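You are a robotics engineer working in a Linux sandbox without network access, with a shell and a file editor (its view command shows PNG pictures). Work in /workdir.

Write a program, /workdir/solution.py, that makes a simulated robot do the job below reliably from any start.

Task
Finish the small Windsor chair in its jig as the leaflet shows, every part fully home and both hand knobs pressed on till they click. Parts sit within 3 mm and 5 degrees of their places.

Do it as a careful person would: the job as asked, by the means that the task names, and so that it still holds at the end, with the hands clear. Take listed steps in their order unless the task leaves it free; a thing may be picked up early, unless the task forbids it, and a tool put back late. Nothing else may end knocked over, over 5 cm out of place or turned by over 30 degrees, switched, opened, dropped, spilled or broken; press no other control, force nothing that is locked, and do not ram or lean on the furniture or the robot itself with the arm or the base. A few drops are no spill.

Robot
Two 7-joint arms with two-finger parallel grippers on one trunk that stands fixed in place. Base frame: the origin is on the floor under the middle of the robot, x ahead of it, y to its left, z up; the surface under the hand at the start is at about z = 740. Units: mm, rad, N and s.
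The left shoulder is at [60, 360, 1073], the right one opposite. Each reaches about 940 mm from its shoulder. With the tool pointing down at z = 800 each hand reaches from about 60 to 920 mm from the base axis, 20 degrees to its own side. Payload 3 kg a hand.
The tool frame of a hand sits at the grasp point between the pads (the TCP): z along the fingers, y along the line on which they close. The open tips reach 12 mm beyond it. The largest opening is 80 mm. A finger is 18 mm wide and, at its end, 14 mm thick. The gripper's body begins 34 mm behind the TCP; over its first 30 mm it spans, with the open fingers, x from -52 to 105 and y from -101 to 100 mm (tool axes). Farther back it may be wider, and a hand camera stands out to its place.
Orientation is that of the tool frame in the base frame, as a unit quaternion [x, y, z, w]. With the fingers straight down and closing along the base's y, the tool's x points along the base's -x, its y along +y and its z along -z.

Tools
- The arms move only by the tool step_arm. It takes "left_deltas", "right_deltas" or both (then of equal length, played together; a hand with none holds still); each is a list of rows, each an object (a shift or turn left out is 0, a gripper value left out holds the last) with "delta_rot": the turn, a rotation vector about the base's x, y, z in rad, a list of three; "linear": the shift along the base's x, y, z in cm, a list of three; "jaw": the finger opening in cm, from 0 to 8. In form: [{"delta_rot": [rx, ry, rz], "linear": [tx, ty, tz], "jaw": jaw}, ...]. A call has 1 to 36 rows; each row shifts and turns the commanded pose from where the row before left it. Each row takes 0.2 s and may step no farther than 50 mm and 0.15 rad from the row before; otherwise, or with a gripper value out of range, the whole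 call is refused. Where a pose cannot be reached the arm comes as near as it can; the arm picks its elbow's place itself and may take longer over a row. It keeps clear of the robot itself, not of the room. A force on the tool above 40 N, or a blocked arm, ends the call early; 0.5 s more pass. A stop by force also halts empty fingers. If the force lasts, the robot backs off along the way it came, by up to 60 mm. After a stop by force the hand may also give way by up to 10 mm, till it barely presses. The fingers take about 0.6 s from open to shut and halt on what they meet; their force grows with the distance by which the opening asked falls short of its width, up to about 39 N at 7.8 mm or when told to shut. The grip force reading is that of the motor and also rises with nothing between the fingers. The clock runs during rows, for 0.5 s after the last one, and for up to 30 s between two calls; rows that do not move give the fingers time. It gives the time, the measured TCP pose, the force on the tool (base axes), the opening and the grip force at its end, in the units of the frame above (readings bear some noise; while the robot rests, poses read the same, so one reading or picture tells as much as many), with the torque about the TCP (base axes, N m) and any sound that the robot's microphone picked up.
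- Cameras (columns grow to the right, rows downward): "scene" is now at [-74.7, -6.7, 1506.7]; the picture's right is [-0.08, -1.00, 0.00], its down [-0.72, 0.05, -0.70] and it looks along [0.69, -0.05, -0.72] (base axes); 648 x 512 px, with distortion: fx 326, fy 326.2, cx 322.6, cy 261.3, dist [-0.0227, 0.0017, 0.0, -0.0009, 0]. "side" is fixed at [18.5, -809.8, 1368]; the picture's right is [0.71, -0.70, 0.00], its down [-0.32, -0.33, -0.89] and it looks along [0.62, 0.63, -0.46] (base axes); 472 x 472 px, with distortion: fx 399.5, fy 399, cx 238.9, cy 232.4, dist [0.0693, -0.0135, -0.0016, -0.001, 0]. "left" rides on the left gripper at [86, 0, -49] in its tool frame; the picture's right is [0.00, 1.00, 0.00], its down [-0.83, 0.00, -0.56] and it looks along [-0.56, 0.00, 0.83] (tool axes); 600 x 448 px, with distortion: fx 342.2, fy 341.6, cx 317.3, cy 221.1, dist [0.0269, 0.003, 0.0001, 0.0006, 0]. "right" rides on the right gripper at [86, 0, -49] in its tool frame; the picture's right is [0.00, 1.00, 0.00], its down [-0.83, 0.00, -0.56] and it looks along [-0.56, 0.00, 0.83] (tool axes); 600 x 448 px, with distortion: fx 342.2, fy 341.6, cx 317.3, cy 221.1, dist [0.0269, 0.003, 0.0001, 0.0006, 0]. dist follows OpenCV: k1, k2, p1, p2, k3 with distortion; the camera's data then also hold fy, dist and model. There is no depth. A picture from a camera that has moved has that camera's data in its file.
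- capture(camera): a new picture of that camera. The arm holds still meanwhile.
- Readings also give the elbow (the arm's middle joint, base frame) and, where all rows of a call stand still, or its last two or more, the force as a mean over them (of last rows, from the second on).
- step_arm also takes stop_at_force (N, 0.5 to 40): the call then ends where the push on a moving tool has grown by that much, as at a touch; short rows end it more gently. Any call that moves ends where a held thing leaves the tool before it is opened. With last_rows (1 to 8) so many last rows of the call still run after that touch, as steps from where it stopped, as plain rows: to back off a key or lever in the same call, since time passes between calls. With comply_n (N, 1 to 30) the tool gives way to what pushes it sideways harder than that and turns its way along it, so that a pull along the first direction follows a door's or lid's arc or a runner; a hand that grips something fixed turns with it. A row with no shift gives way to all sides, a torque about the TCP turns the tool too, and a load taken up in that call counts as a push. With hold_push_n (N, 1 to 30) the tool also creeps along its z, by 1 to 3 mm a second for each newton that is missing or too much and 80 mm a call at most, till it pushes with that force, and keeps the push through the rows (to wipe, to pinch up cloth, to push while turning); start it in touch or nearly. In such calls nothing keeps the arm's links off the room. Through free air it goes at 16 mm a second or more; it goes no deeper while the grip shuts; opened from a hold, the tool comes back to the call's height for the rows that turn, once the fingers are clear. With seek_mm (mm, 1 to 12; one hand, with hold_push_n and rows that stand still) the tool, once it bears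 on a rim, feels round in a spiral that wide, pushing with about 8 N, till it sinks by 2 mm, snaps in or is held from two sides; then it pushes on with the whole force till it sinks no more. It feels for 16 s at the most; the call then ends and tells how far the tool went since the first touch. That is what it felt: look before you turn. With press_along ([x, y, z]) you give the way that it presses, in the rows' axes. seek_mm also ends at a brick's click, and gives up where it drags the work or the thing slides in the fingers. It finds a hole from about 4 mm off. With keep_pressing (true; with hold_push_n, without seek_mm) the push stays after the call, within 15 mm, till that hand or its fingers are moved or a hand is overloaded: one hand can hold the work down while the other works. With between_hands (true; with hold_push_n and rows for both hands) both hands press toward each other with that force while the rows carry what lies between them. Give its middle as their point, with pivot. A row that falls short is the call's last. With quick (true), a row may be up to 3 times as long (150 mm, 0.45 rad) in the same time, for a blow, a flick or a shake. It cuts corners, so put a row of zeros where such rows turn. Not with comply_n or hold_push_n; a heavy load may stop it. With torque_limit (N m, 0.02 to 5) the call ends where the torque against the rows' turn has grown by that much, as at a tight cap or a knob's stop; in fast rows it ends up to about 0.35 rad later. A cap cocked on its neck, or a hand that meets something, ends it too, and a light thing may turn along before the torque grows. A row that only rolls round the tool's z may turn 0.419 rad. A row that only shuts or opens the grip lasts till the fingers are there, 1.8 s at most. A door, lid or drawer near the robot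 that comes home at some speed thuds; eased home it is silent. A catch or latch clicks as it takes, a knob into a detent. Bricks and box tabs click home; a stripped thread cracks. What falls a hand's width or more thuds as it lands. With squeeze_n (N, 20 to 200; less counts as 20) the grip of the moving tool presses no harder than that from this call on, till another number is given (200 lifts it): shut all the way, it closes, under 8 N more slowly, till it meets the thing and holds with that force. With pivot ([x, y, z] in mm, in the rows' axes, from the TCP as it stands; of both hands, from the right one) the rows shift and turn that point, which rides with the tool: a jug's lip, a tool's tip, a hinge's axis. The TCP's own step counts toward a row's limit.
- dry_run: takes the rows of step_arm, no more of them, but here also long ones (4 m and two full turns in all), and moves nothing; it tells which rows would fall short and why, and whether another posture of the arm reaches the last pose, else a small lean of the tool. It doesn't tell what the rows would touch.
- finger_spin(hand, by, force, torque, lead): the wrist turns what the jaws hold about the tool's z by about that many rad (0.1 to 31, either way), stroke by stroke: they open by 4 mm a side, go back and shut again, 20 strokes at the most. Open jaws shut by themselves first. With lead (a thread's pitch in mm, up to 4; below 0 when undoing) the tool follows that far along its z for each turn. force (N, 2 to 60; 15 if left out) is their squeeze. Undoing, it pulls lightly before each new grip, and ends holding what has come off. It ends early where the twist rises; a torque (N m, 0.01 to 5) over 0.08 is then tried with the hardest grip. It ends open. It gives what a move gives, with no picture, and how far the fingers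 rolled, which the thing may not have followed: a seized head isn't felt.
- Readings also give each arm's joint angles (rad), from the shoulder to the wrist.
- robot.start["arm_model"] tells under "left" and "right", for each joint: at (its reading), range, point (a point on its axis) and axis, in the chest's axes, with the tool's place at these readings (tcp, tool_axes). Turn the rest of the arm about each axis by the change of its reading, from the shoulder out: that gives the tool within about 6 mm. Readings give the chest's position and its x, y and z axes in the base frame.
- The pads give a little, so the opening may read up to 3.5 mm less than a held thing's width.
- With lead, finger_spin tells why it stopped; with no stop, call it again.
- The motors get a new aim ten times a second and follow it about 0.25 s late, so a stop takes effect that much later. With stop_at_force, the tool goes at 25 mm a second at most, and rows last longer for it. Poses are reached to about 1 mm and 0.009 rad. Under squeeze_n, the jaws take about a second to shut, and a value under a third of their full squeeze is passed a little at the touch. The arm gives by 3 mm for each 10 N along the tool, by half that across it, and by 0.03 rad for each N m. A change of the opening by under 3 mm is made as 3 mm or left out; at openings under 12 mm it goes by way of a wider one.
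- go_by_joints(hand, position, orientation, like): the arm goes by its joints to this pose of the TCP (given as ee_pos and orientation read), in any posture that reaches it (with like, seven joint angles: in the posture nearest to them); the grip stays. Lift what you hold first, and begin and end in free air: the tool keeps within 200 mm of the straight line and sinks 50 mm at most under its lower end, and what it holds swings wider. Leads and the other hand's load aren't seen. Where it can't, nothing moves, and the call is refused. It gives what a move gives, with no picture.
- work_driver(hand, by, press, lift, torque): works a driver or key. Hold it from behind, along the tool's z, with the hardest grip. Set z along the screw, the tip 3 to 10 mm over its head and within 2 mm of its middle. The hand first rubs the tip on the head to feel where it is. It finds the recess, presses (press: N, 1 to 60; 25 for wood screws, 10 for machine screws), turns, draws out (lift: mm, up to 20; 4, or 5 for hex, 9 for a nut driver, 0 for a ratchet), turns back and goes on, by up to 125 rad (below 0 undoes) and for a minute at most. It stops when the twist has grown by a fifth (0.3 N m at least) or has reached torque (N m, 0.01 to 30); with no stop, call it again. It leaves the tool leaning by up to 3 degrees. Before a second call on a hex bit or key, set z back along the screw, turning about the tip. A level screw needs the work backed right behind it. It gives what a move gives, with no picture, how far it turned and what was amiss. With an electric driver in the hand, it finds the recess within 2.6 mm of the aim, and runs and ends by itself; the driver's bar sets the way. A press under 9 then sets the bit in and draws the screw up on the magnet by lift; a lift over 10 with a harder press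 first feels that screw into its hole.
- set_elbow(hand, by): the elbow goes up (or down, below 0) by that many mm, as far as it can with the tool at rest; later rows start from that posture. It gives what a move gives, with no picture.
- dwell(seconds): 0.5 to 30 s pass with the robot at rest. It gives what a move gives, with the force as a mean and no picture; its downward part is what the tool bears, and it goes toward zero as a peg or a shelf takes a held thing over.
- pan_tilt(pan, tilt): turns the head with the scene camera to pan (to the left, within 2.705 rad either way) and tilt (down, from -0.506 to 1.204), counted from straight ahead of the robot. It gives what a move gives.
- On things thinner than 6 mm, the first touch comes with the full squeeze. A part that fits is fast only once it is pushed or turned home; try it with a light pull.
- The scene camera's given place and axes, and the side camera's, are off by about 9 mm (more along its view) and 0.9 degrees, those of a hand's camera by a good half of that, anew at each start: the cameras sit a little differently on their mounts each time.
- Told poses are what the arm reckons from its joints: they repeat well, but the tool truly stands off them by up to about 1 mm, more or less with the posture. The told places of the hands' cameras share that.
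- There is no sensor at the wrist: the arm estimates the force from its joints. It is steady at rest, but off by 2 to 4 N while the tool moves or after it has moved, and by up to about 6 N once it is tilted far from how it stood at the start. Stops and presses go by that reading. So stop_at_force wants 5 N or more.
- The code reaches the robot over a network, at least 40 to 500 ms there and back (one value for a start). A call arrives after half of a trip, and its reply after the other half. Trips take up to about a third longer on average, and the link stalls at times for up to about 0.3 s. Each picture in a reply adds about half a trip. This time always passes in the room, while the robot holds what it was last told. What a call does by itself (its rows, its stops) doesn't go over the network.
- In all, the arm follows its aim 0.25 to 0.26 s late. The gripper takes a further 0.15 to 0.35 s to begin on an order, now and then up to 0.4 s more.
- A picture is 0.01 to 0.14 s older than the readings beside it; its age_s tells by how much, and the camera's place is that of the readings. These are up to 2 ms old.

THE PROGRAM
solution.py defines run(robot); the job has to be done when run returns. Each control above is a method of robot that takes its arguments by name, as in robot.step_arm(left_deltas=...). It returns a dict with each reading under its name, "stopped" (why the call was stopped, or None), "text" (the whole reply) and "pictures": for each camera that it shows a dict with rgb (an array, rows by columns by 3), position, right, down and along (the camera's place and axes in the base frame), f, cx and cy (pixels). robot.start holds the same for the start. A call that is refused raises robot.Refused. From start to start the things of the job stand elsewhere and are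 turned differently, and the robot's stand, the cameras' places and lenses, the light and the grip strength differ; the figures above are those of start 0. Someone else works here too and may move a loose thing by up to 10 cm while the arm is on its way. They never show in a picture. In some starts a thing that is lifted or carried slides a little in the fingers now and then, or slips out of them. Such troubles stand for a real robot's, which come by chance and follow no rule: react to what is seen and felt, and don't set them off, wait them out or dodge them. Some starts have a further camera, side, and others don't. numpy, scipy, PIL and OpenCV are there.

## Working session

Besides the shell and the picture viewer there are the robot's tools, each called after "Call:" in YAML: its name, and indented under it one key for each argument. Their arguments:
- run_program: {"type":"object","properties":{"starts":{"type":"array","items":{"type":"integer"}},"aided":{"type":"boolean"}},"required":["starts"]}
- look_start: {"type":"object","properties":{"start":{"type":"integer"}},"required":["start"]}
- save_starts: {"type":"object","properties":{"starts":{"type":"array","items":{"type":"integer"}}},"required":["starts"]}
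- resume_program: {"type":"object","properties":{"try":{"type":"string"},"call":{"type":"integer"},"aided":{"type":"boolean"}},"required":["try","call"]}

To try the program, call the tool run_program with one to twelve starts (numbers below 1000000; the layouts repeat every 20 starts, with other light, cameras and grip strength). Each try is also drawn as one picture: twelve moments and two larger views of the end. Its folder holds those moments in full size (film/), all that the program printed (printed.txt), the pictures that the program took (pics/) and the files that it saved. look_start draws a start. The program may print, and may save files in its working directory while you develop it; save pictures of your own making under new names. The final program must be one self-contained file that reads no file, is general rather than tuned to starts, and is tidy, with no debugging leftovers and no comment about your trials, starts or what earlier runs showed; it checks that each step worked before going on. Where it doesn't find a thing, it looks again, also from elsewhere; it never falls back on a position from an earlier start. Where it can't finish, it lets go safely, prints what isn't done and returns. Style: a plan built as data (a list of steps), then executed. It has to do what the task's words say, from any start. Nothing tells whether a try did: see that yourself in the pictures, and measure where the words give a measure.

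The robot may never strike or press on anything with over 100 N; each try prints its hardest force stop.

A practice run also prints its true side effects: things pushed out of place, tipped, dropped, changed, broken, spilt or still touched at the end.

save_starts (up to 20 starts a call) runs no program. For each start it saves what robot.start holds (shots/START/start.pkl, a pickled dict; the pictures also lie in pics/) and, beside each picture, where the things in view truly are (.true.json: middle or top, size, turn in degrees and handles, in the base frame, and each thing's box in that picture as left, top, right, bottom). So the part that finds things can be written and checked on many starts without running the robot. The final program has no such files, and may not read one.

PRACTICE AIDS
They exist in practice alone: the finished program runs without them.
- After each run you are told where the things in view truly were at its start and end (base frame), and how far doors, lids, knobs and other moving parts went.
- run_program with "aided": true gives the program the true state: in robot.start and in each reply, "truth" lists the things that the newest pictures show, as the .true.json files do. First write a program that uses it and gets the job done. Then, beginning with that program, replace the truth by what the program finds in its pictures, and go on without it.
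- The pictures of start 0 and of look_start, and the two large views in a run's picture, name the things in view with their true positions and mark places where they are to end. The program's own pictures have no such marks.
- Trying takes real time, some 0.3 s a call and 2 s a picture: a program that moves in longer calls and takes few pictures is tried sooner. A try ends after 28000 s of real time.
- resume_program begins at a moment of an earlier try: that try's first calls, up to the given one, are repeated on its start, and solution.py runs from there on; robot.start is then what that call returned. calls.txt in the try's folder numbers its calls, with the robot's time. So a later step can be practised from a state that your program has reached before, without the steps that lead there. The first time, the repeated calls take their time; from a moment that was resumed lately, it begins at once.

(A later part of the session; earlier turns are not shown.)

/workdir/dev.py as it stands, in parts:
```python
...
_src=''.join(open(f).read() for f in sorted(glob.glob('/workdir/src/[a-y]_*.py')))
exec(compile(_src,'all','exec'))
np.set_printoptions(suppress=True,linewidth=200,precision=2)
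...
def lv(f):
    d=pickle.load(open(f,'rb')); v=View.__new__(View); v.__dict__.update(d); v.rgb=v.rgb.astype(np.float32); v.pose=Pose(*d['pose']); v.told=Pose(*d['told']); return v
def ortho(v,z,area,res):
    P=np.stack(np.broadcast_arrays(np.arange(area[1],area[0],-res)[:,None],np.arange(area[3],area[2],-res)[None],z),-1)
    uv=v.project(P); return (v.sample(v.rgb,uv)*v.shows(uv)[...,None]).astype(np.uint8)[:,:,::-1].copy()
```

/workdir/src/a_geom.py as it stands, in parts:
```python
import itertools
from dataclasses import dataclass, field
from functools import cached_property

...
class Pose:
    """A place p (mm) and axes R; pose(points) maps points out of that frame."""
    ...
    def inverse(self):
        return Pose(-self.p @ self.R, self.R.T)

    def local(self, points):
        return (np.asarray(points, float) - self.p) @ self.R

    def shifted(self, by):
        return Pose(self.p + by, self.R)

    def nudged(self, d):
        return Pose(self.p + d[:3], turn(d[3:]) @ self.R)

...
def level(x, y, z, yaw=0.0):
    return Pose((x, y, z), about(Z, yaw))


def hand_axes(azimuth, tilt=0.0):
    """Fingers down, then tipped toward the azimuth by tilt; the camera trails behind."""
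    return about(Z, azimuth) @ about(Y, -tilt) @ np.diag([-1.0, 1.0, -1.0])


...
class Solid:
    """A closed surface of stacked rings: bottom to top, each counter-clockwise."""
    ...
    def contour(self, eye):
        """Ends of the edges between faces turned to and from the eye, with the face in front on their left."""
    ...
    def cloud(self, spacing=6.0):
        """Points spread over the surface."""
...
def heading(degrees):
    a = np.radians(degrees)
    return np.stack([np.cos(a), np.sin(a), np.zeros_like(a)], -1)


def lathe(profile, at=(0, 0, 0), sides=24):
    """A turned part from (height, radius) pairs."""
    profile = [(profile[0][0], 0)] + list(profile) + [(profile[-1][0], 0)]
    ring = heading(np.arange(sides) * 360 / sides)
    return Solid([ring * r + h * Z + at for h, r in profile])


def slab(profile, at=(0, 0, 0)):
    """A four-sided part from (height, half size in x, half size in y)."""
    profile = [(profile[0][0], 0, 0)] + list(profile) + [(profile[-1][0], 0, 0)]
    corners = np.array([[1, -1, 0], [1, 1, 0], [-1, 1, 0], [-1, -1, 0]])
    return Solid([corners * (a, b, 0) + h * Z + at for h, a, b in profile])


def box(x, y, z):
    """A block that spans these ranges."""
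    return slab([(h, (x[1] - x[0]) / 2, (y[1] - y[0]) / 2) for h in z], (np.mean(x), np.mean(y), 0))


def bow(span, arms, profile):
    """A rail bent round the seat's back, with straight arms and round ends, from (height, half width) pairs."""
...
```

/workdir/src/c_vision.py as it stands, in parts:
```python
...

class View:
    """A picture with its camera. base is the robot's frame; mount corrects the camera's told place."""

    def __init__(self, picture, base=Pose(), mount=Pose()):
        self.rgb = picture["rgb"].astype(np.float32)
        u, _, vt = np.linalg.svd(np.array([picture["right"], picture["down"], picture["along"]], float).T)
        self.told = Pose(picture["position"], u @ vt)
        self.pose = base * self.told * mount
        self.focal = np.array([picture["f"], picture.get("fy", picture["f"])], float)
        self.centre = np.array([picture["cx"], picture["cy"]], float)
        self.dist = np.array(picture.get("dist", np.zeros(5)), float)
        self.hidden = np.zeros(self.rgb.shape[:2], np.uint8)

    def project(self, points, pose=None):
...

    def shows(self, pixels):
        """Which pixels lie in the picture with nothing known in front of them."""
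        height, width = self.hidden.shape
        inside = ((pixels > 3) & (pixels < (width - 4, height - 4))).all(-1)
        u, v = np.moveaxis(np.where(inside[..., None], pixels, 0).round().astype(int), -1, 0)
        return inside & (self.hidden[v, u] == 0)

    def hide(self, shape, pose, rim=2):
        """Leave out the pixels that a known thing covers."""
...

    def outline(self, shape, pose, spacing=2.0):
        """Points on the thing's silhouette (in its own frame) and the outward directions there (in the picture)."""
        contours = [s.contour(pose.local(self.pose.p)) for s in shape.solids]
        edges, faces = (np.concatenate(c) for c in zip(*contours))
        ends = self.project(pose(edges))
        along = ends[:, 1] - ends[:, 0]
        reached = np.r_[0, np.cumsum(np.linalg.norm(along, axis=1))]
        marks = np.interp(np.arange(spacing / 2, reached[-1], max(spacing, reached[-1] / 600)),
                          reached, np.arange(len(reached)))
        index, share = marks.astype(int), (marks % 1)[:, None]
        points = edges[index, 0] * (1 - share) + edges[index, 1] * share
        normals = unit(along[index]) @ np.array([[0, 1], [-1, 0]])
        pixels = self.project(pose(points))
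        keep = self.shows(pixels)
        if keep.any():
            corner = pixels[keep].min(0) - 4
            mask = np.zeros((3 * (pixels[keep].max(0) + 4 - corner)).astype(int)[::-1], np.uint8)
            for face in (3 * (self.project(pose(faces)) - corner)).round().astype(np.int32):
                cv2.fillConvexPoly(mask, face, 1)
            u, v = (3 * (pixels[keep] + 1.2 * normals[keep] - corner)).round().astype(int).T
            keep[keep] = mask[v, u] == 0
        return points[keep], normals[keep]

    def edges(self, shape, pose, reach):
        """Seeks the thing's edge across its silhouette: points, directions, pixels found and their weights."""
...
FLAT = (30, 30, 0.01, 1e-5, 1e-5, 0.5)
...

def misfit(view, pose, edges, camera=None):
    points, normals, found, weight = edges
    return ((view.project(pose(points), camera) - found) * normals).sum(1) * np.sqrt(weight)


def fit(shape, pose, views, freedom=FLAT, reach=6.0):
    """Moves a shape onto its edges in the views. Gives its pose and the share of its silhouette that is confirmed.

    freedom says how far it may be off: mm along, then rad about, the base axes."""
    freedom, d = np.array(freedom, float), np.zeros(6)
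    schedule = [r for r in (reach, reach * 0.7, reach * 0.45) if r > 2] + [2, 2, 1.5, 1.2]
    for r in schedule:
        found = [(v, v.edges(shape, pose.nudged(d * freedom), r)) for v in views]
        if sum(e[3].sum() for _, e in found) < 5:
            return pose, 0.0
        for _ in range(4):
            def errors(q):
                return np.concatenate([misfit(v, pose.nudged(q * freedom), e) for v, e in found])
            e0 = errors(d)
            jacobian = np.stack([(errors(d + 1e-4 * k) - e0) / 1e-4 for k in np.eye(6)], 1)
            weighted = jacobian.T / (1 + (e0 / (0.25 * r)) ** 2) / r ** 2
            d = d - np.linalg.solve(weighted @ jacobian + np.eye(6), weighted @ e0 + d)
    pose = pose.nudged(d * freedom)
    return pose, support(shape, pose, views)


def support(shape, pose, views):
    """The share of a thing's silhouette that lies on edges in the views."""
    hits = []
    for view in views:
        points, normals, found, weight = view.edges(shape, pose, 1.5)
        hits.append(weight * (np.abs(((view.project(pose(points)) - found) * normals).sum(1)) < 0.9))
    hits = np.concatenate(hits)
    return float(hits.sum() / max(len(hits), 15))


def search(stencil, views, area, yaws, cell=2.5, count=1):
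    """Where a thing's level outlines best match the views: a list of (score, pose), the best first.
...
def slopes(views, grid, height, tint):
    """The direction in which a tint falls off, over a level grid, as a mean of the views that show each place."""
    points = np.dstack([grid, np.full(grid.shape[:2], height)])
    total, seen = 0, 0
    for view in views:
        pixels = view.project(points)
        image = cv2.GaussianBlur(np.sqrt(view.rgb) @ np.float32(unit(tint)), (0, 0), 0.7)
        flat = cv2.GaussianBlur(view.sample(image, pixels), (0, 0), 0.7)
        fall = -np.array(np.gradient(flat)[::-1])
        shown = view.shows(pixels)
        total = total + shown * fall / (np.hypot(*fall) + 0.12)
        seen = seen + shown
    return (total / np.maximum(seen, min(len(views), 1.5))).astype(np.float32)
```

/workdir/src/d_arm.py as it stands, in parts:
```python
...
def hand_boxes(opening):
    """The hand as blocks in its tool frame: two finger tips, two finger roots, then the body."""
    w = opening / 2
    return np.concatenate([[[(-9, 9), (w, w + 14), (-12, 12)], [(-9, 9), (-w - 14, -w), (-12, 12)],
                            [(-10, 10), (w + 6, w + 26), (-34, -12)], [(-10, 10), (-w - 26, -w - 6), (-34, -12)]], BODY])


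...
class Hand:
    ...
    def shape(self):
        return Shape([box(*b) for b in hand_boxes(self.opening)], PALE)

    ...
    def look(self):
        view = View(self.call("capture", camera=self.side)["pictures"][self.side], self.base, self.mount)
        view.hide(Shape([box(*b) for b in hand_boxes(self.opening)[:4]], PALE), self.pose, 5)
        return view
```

```bash
cd /workdir && cp -r src src_old && python - <<'E'
import re
a=open('src/a_geom.py').read()
a=a.replace("import itertools\nfrom dataclasses import dataclass, field\n",'"""Finishes the small Windsor chair in its jig, in the order that the leaflet shows."""\nimport copy\nfrom dataclasses import dataclass\n')
a=a.replace('''def slab(profile''','''def rod(foot, top, radius):
    ring = radius * heading(np.arange(0.0, 360, 30))
    return Solid([0 * ring + foot, ring + foot, ring + top, 0 * ring + top])


def slab(profile''')
open('src/a_geom.py','w').write(a)
E
cat > src/b_kit.py <<'E'


# ---------------------------------------------------------------- the kit
# The seat's frame lies in its top, midway between the legs; x points to the back of the chair.

BOW_CENTRE, BOW_RADIUS = np.array([16.0, 0, 0]), 88.0
BENCH = -135.0
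LEG_ENDS = np.array([[42, -36, 0], [42, 36, 0], [-42, -52, 0], [-42, 52, 0]], float)
FEET = np.array([[97, -76, -125], [97, 76, -125], [-72, -95, -125], [-72, 95, -125]], float)
LONG_HOLES = BOW_CENTRE + BOW_RADIUS * heading(np.array([-40.0, -20, 0, 20, 40]))
SHORT_HOLES = BOW_CENTRE + BOW_RADIUS * heading(np.array([-63.0, 63, -86, 86]))
POST_HOLES = np.array([[-20, -88, 0], [-20, 88, 0]], float)

PALE, CHERRY, WALNUT, LEG_END, WHITE = (1.3, 0, -1), (1.5, -0.5, -1), (0.6, -0.6, -0.8), (0.3, -1, 0), (1, 1, 1)


@dataclass(eq=False)
class Shape:
    """Solids in the thing's own frame, and the mix of red, green and blue that is stronger on it than around it."""
    solids: list
    tint: tuple = PALE

    @cached_property
    def points(self):
        return np.concatenate([s.cloud() for s in self.solids])

    def stencil(self, ring, height):
        """One level outline of each solid, for a thing that stands at this height."""
        return [(s.rings[ring] + height * Z, self.tint) for s in self.solids]


def seat_outline():
    half = list(BOW_CENTRE + 105 * heading(np.arange(0.0, 81, 10)))
    half += [(-53, 111, 0), (-69, 106, 0), (-79, 91, 0), (-84, 45, 0)]
    half = np.array(half, float)
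    return np.vstack([half, half[:0:-1] * (1, -1, 1)])


SEAT = Shape([Solid([seat_outline() * s + h * Z for h, s in [(-24, 0), (-24, 1), (0, 1), (0, 0)]])])
DISCS = Shape([lathe([(-0.01, 9.5), (0, 9.5)], at, 48) for at in LEG_ENDS], LEG_END)
JIG = Shape([box((-97, 125), (-122, 122), (BENCH, BENCH + 10))]
            + [rod(foot, end + 0.2 * (foot - end), 12) for foot, end in zip(FEET, LEG_ENDS)])
RACK = Shape([box((-75, 75), (-109, 109), (0, 18))], WALNUT)
BLOCK = Shape([box((-17.5, 17.5), (-85, 85), (0, 16))])
REST = Shape([box((-6, 6), (-105, 105), (0, 10)), box((6, 134), (-6, 6), (0, 10))], WALNUT)
LEAFLET = Shape([Solid([box((x, 150), (-225, 225), (h, h)).rings[k]
                        for k, x, h in [(0, 0, 0), (1, 0, 0), (2, 90, 275), (3, 90, 275)]])], WHITE)
OTHER_KIT = Shape([box((-81, 81), (-75, 75), (0, 20)), box((-64, 64), (-55, 55), (20, 200))], WALNUT)
UNEXPLORED = Shape([box((-200, 190), (-500, 450), (50, 60)), box((190, 300), (-500, 300), (125, 135))])


@dataclass(eq=False)
class Hold:
    """A way to grip a part: the tool's pose in the part's frame, the width there, and how much worse it is than the best."""
    tool: Pose
    width: float
    cost: float


def holds(point, width, tilts, azimuths=(0,), cost=0.0):
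    return [Hold(Pose(point, hand_axes(a, t)), width, cost + (t / 45) ** 2) for a in azimuths for t in tilts]


def bow_holds(angle, height, width, tilts, cost):
    point = BOW_CENTRE + BOW_RADIUS * heading(float(angle)) + height * Z
    return holds(point, width, tilts, (angle - 90, angle + 90), cost)


@dataclass(eq=False)
class Kind:
    """A kind of part: how it looks, how it may be gripped, the turns about its z that leave it the same,
    how far it travels from first meeting the chair till it is home, and the push that takes it there."""
    name: str
    shape: Shape
    holds: list
    spins: tuple
    stroke: float
    push: float


ROUND, LEANS, BOTH_WAYS = tuple(range(0, 360, 10)), (-15, 0, 10, 20, 30, 40, 50, 60), (-30, -15, 0, 15, 30)
SPINDLE_BODY = [(0, 2.8), (1.2, 3.7), (14, 3.9), (38, 6.1), (60, 5.9), (75, 5.2)]
POST_BODY = [(0, 3.8), (1.2, 4.7), (16, 4.7), (16, 6), (20, 8), (25, 6.5), (34, 9), (42, 9), (59, 6.2),
             (67, 8.6), (73, 8.6), (73, 4.5), (92, 4.5), (95, 2.6)]

WEDGE = Kind("wedge", Shape([slab([(0, 0.9, 7), (29, 2.5, 7)])], (-1, -0.5, 0)),
             holds(28 * Z, 14, (0,)) + holds(30 * Z, 14, (-20, -10, 10, 20)) + holds(31 * Z, 14, (-30, 30)),
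             (0, 180), 13, 15)
LONG = Kind("long spindle", Shape([lathe(SPINDLE_BODY + [(75, 3.6), (172, 3.6), (178, 1.2)])]),
            holds(158 * Z, 7.2, LEANS), ROUND, 18, 15)
SHORT = Kind("short spindle", Shape([lathe(SPINDLE_BODY + [(75, 3.6), (80, 3.5), (85.5, 1.2)])]),
             holds(62 * Z, 12, LEANS), ROUND, 18, 15)
POST = Kind("arm post", Shape([lathe(POST_BODY)], CHERRY), holds(68 * Z, 17.2, LEANS), ROUND, 16, 15)
RAIL = Kind("arm rail", Shape([bow(90, 46, [(0, 9.5), (1, 10.5), (11, 10.5), (12, 9.5)])]),
            [hold for height, cost in [(7, 0), (11, 0.3), (14.5, 0.8)] for side in (-1, 1)
             for hold in holds((0, 88 * side, height), 21, BOTH_WAYS, (0, 180), cost + 0.2)
             + bow_holds(75 * side, height, 21, BOTH_WAYS, cost)], (0,), 103, 15)
KNOB = Kind("hand knob", Shape([lathe([(0, 9.8), (3, 10.6), (8, 10.3), (12, 8.6), (15, 5.6), (17, 1.5)])], WALNUT),
            holds(14 * Z, 21, (0,)) + holds(15.5 * Z, 21, (-15, 15), cost=1) + holds(17 * Z, 21, (30,), cost=3),
            ROUND, 10, 18)
CREST = Kind("crest rail", Shape([bow(54.5, 0, [(0, 8), (1, 9), (28.5, 9), (30, 7.5)])]),
             [hold for angle in (-36, -24, -12, 0, 12, 24, 36)
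              for hold in bow_holds(angle, 18, 18, BOTH_WAYS, (angle / 25) ** 2)], (0,), 15, 18)

IN_RACK = ([(LONG, level(55, y, 6)) for y in (-90, -45, 0, 45, 90)]
           + [(SHORT, level(0, y, 6)) for y in (-67.5, -22.5, 22.5, 67.5)]
           + [(POST, level(-55, y, 6)) for y in (-45, 45)])
IN_BLOCK = [(WEDGE, level(0, y, 5)) for y in (-60, -20, 20, 60)]
E
python - <<'E'
c=open('/workdir/src/c_vision.py').read()
old=c[c.index("    def shows(self"):c.index("    def outline(self")]
new='''    def shows(self, points, margin=0.0):
        """Which points lie in the picture with nothing known in front of them."""
        pixels, depth = self.project(points), self.pose.local(points)[..., 2]
        height, width = self.depth.shape
        inside = ((pixels > 3) & (pixels < (width - 4, height - 4))).all(-1) & (depth > 20)
        u, v = np.moveaxis(np.where(inside[..., None], pixels, 0).round().astype(int), -1, 0)
        return inside & (depth < self.depth[v, u] + margin)

    def behind(self, things, rim=2):
        """This view without what lies behind the given (shape, pose) pairs."""
        faces = np.concatenate([pose(s.contour(pose.local(self.pose.p))[1])
                                for shape, pose in things for s in shape.solids] + [np.zeros((0, 4, 3))])
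        corners = self.pose.local(faces)
        order = [k for k in np.argsort(-corners[..., 2].mean(1)) if corners[k, :, 2].min() > 5]
        index = np.full(self.depth.shape, -1, np.int32)
        for k, face in zip(order, self.project(faces[order]).round().astype(np.int32)):
            cv2.fillConvexPoly(index, face, int(k))
        v, u = np.nonzero(index >= 0)
        rays = (np.c_[u, v] - self.centre) / self.focal
        rays = np.c_[rays / (1 + self.dist[0] * (rays ** 2).sum(1, keepdims=True)), np.ones(len(u))]
        normals, k = np.cross(corners[:, 2] - corners[:, 0], corners[:, 3] - corners[:, 1]), index[v, u]
        reach = (normals * corners[:, 0]).sum(1)[k] / np.minimum((normals[k] * rays).sum(1), -1e-9)
        depth = np.full_like(self.depth, FAR)
        depth[v, u] = np.clip(reach, corners[..., 2].min(1)[k], corners[..., 2].max(1)[k])
        view = copy.copy(self)
        view.depth = np.minimum(self.depth, cv2.erode(depth, np.ones((2 * rim + 1,) * 2, np.uint8)))
        return view

'''
c=c.replace(old,new)
c=c.replace("self.hidden = np.zeros(self.rgb.shape[:2], np.uint8)","self.depth = np.full(self.rgb.shape[:2], FAR, np.float32)")
c=c.replace("class View:","FAR = 1e6\n\n\nclass View:")
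c=c.replace("keep = self.shows(pixels)","keep = self.shows(pose(points))")
c=c.replace("shown = view.shows(pixels)","shown = view.shows(points)")
c=c.replace(", margin=0.0):","):").replace(" + margin)",")")
old=c[c.index("def fit("):c.index("def support(")]
new='''def fit(shape, pose, views, freedom=FLAT, reach=6.0, frame=None):
    """Moves a shape onto its edges in the views. Gives its pose and the share of its silhouette that is confirmed.

    freedom says how far it may be off: mm along, then rad about, the axes of the frame."""
    frame = frame or Pose(pose.p)
    inside, d = frame.inverse() * pose, np.zeros(6)

    def moved(q):
        return frame * Pose().nudged(q * freedom) * inside

    for r in [r for r in (reach, reach * 0.7, reach * 0.45) if r > 2] + [2, 2, 1.5, 1.2]:
        found = [(v, v.edges(shape, moved(d), r)) for v in views]
        if sum(e[3].sum() for _, e in found) < 5:
            return pose, 0.0

        def errors(q):
            at = moved(q)
            return np.concatenate([misfit(v, at, e) for v, e in found])

        jacobian = np.stack([errors(d + 1e-4 * k) for k in np.eye(6)], 1) / 1e-4 - errors(d)[:, None] / 1e-4
        for _ in range(4):
            e0 = errors(d)
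            weighted = jacobian.T / (1 + (e0 / (0.25 * r)) ** 2) / r ** 2
            d = d - np.linalg.solve(weighted @ jacobian + np.eye(6), weighted @ e0 + d)
    return moved(d), support(shape, moved(d), views)


'''
c=c.replace(old,new)
c=c.replace('''def misfit(view, pose, edges, camera=None):''','def misfit(view, pose, edges):').replace("view.project(pose(points), camera) - found","view.project(pose(points)) - found")
open('/workdir/src/c_vision.py','w').write(c)
d=open('/workdir/src/d_arm.py').read()
old=d[d.index("        view.hide("):]
d=d.replace(old,'''        return view.behind([(Shape(self.shape().solids[:4]), self.pose)], 5)
''').replace("hand_boxes(self.opening)], PALE)","hand_boxes(self.opening)])")
open('/workdir/src/d_arm.py','w').write(d)
v=open('/workdir/dev.py').read()
v=v.replace("v.told=Pose(*d['told']); return v","v.told=Pose(*d['told'])\n    if 'hidden' in d: v.depth=np.where(d['hidden']>0,50,FAR).astype(np.float32)\n    v.depth=v.depth.astype(np.float32)\n    return v").replace("v.shows(uv)","v.shows(P)")
v=v.replace("exec(compile(_src,'all','exec'))","open('/tmp/all_src.py','w').write(_src)\nexec(compile(_src,'/tmp/all_src.py','exec'))")
open('/workdir/dev.py','w').write(v)
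E
cat > t.py <<'E'
from dev import *
def V(s): return [lv(f) for f in sorted(glob.glob(f'runs/010_start{s}/s[lr]*.pkl'))]
AREA=(-260,300,-640,480)
ims=[]
for s in (4,15,10,8):
    t=time.time(); vs=[v.behind([(SEAT,Pose()),(JIG,Pose())]) for v in V(s)]; print(s,time.time()-t)
    for name,shape,st,yaws,z,fr in [('rack',RACK,RACK.stencil(2,BENCH),range(-90,90,3),0,FLAT),('block',BLOCK,BLOCK.stencil(2,BENCH),range(-90,90,3),0,FLAT),
        ('rail',RAIL.shape,RAIL.shape.stencil(3,BENCH+8),range(0,360,3),8,(30,30,8,.06,.06,.3)),('crest',CREST.shape,CREST.shape.stencil(3,BENCH),range(0,360,3),0,FLAT),
        ('knob',KNOB.shape,KNOB.shape.stencil(3,BENCH),[0],0,FLAT),('rest',REST,REST.stencil(2,BENCH),range(0,360,3),0,FLAT),
        ('other',Shape(OTHER_KIT.solids[:1],WALNUT),OTHER_KIT.stencil(2,BENCH)[:1],range(-90,90,3),0,FLAT),
        ('leaf',None,[(np.array([[0,210,BENCH],[0,-210,BENCH]]),WHITE)],range(-45,46,2),0,FLAT)]:
        t=time.time(); r=search(st,vs,AREA,yaws,count=4); t1=time.time()-t; o=[]
        for sc,g in r:
            p,sh=fit(shape,g.shifted((BENCH+z)*Z),vs,fr) if shape else (g,0)
            o.append('%.2f/%.2f (%.0f %.0f %.0f y%.0f)'%(sc,sh,*p.p,p.yaw))
        print('  ',name,'%.1f %.1f'%(t1,time.time()-t),*o)
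E
python t.py
```

```text
4 0.0531613826751709
   rack 0.3 0.6 0.50/0.84 (35 312 -135 y2) 0.39/0.43 (13 61 -135 y-90) 0.38/0.40 (134 -250 -135 y7) 0.38/0.58 (47 312 -135 y1)
   block 0.2 0.5 0.85/0.97 (-135 206 -135 y-12) 0.67/0.87 (-137 200 -135 y-12) 0.64/0.87 (-133 218 -135 y-12) 0.61/0.80 (-129 238 -135 y-12)
   rail 0.3 0.7 0.72/0.93 (124 -252 -133 y-178) 0.46/0.68 (118 -239 -132 y-126) 0.45/0.68 (118 -265 -131 y128) 0.34/0.45 (-97 -346 -124 y124)
   crest 0.4 0.7 0.68/0.96 (-97 -345 -135 y119) 0.58/0.60 (123 -246 -135 y-157) 0.52/0.59 (124 -256 -135 y170) 0.46/0.60 (116 -238 -135 y-118)
   knob 0.1 0.3 0.78/0.53 (-154 -422 -135 y3) 0.74/0.42 (-161 -116 -135 y-7) 0.64/0.42 (-121 300 -135 y-8) 0.63/0.37 (-5 -346 -135 y0)
   rest 0.5 0.8 0.58/0.75 (-5 -284 -135 y1) 0.54/0.43 (217 -312 -135 y-173) 0.48/0.41 (222 -347 -135 y-173) 0.47/0.34 (-52 -458 -135 y-90)
   other 0.3 0.5 0.47/0.57 (35 278 -135 y0) 0.44/0.57 (34 349 -135 y-88) 0.42/0.35 (-47 -514 -135 y-85) 0.40/0.33 (-48 -500 -135 y-85)
   leaf 0.4 0.4 0.88/0.00 (232 -330 0 y7) 0.87/0.00 (-220 -208 0 y-1) 0.87/0.00 (-220 -222 0 y-1) 0.86/0.00 (-220 -192 0 y-1)
15 0.039717912673950195
   rack 0.4 0.7 0.45/0.28 (125 -306 -135 y83) 0.41/0.66 (21 279 -135 y22) 0.41/0.26 (-47 -356 -135 y-0) 0.40/0.38 (-47 -551 -135 y1)
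   block 0.3 0.5 0.78/0.79 (-155 309 -135 y2) 0.63/0.67 (-154 296 -135 y2) 0.61/0.68 (-155 316 -135 y2) 0.59/0.60 (-154 276 -135 y2)
   rail 0.4 0.8 0.77/0.88 (35 -293 -123 y-3) 0.50/0.52 (45 -280 -126 y-65) 0.43/0.54 (43 -307 -125 y57) 0.42/0.35 (-191 -265 -130 y85)
   crest 0.4 0.7 0.81/0.93 (-204 -257 -135 y28) 0.70/0.43 (40 -282 -135 y-51) 0.64/0.46 (35 -299 -135 y19) 0.56/0.69 (-206 -252 -135 y9)
   knob 0.1 0.3 0.76/0.38 (-79 -330 -135 y7) 0.68/0.41 (120 -284 -135 y0) 0.66/0.84 (176 -133 -135 y2) 0.64/0.28 (20 -362 -135 y4)
   rest 0.4 0.7 0.48/0.56 (27 -291 -135 y-3) 0.46/0.28 (-50 -459 -135 y-90) 0.43/0.35 (23 -460 -135 y180) 0.42/0.31 (245 -135 -135 y176)
   other 0.3 0.5 0.47/0.38 (-54 -510 -135 y1) 0.46/0.32 (-47 -383 -135 y-90) 0.41/0.33 (-40 -504 -135 y-90) 0.40/0.34 (-55 -488 -135 y1)
   leaf 0.4 0.4 0.93/0.00 (252 -198 0 y-5) 0.90/0.00 (255 -182 0 y-5) 0.90/0.00 (252 -212 0 y-5) 0.86/0.00 (252 -228 0 y-5)
10 0.03580665588378906
   rack 0.4 0.7 0.54/0.67 (105 273 -135 y-9) 0.53/0.47 (100 274 -135 y-9) 0.43/0.41 (108 289 -135 y-9) 0.40/0.25 (102 289 -135 y-9)
   block 0.3 0.5 0.78/0.86 (-123 333 -135 y-37) 0.64/0.69 (-116 344 -135 y-37) 0.60/0.69 (-129 325 -135 y-37) 0.56/0.68 (-103 360 -135 y-37)
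   rail 0.5 0.9 0.71/0.96 (86 -286 -128 y-81) 0.49/0.64 (75 -294 -127 y-28) 0.49/0.58 (101 -291 -130 y-139) 0.36/0.40 (-155 -286 -124 y-35)
   crest 0.5 0.9 0.78/0.94 (-157 -295 -135 y-1) 0.64/0.60 (99 -289 -135 y-125) 0.59/0.58 (85 -285 -135 y-81) 0.58/0.48 (66 -298 -135 y-31)
   knob 0.1 0.3 0.76/0.82 (-161 -289 -135 y-2) 0.71/0.84 (-144 34 -135 y-3) 0.68/0.46 (-161 288 -135 y6) 0.68/0.37 (-83 383 -135 y-1)
   rest 0.6 0.9 0.46/0.47 (216 -285 -135 y177) 0.43/0.40 (219 -217 -135 y-3) 0.43/0.39 (224 -127 -135 y-3) 0.42/0.23 (-110 -463 -135 y-1)
   other 0.3 0.6 0.50/0.38 (103 304 -135 y-9) 0.50/0.38 (93 241 -135 y-9) 0.40/0.27 (108 334 -135 y-9) 0.38/0.38 (-55 -511 -135 y1)
   leaf 0.4 0.4 0.95/0.00 (232 -230 0 y-3) 0.91/0.00 (232 -215 0 y-3) 0.91/0.00 (230 -245 0 y-3) 0.87/0.00 (230 -260 0 y-3)
8 0.057480812072753906
   rack 0.4 0.7 0.40/0.30 (-53 -356 -135 y0) 0.39/0.64 (4 300 -135 y7) 0.38/0.27 (-53 -445 -135 y6) 0.38/0.46 (76 -269 -135 y-0)
   block 0.3 0.6 0.81/0.78 (-163 264 -135 y-3) 0.65/0.64 (-164 250 -135 y-3) 0.63/0.66 (-163 270 -135 y-3) 0.62/0.58 (-165 231 -135 y-3)
   rail 0.4 0.8 0.75/0.94 (138 -262 -134 y-175) 0.48/0.66 (133 -276 -133 y128) 0.47/0.66 (132 -251 -132 y-126) 0.37/0.56 (-123 -482 -131 y72)
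   crest 0.5 0.8 0.79/0.85 (-117 -483 -135 y92) 0.58/0.65 (138 -268 -135 y166) 0.58/0.60 (136 -257 -135 y-154) 0.51/0.58 (132 -277 -135 y126)
   knob 0.1 0.3 0.75/0.46 (-173 -6 -135 y6) 0.74/0.74 (-105 -191 -135 y-1) 0.64/0.48 (132 -277 -135 y0) 0.63/0.38 (5 -341 -135 y-1)
   rest 0.6 0.9 0.59/0.43 (217 -336 -135 y176) 0.58/0.75 (7 -279 -135 y-0) 0.49/0.40 (214 -375 -135 y176) 0.47/0.40 (221 -276 -135 y177)
   other 0.3 0.6 0.46/0.44 (-54 -512 -135 y1) 0.44/0.28 (-64 -384 -135 y-90) 0.43/0.37 (6 336 -135 y8) 0.42/0.46 (15 267 -135 y7)
   leaf 0.4 0.4 0.92/0.00 (232 -305 0 y-3) 0.89/0.00 (232 -320 0 y-3) 0.88/0.00 (232 -290 0 y-3) 0.86/0.00 (230 -335 0 y-3)
```

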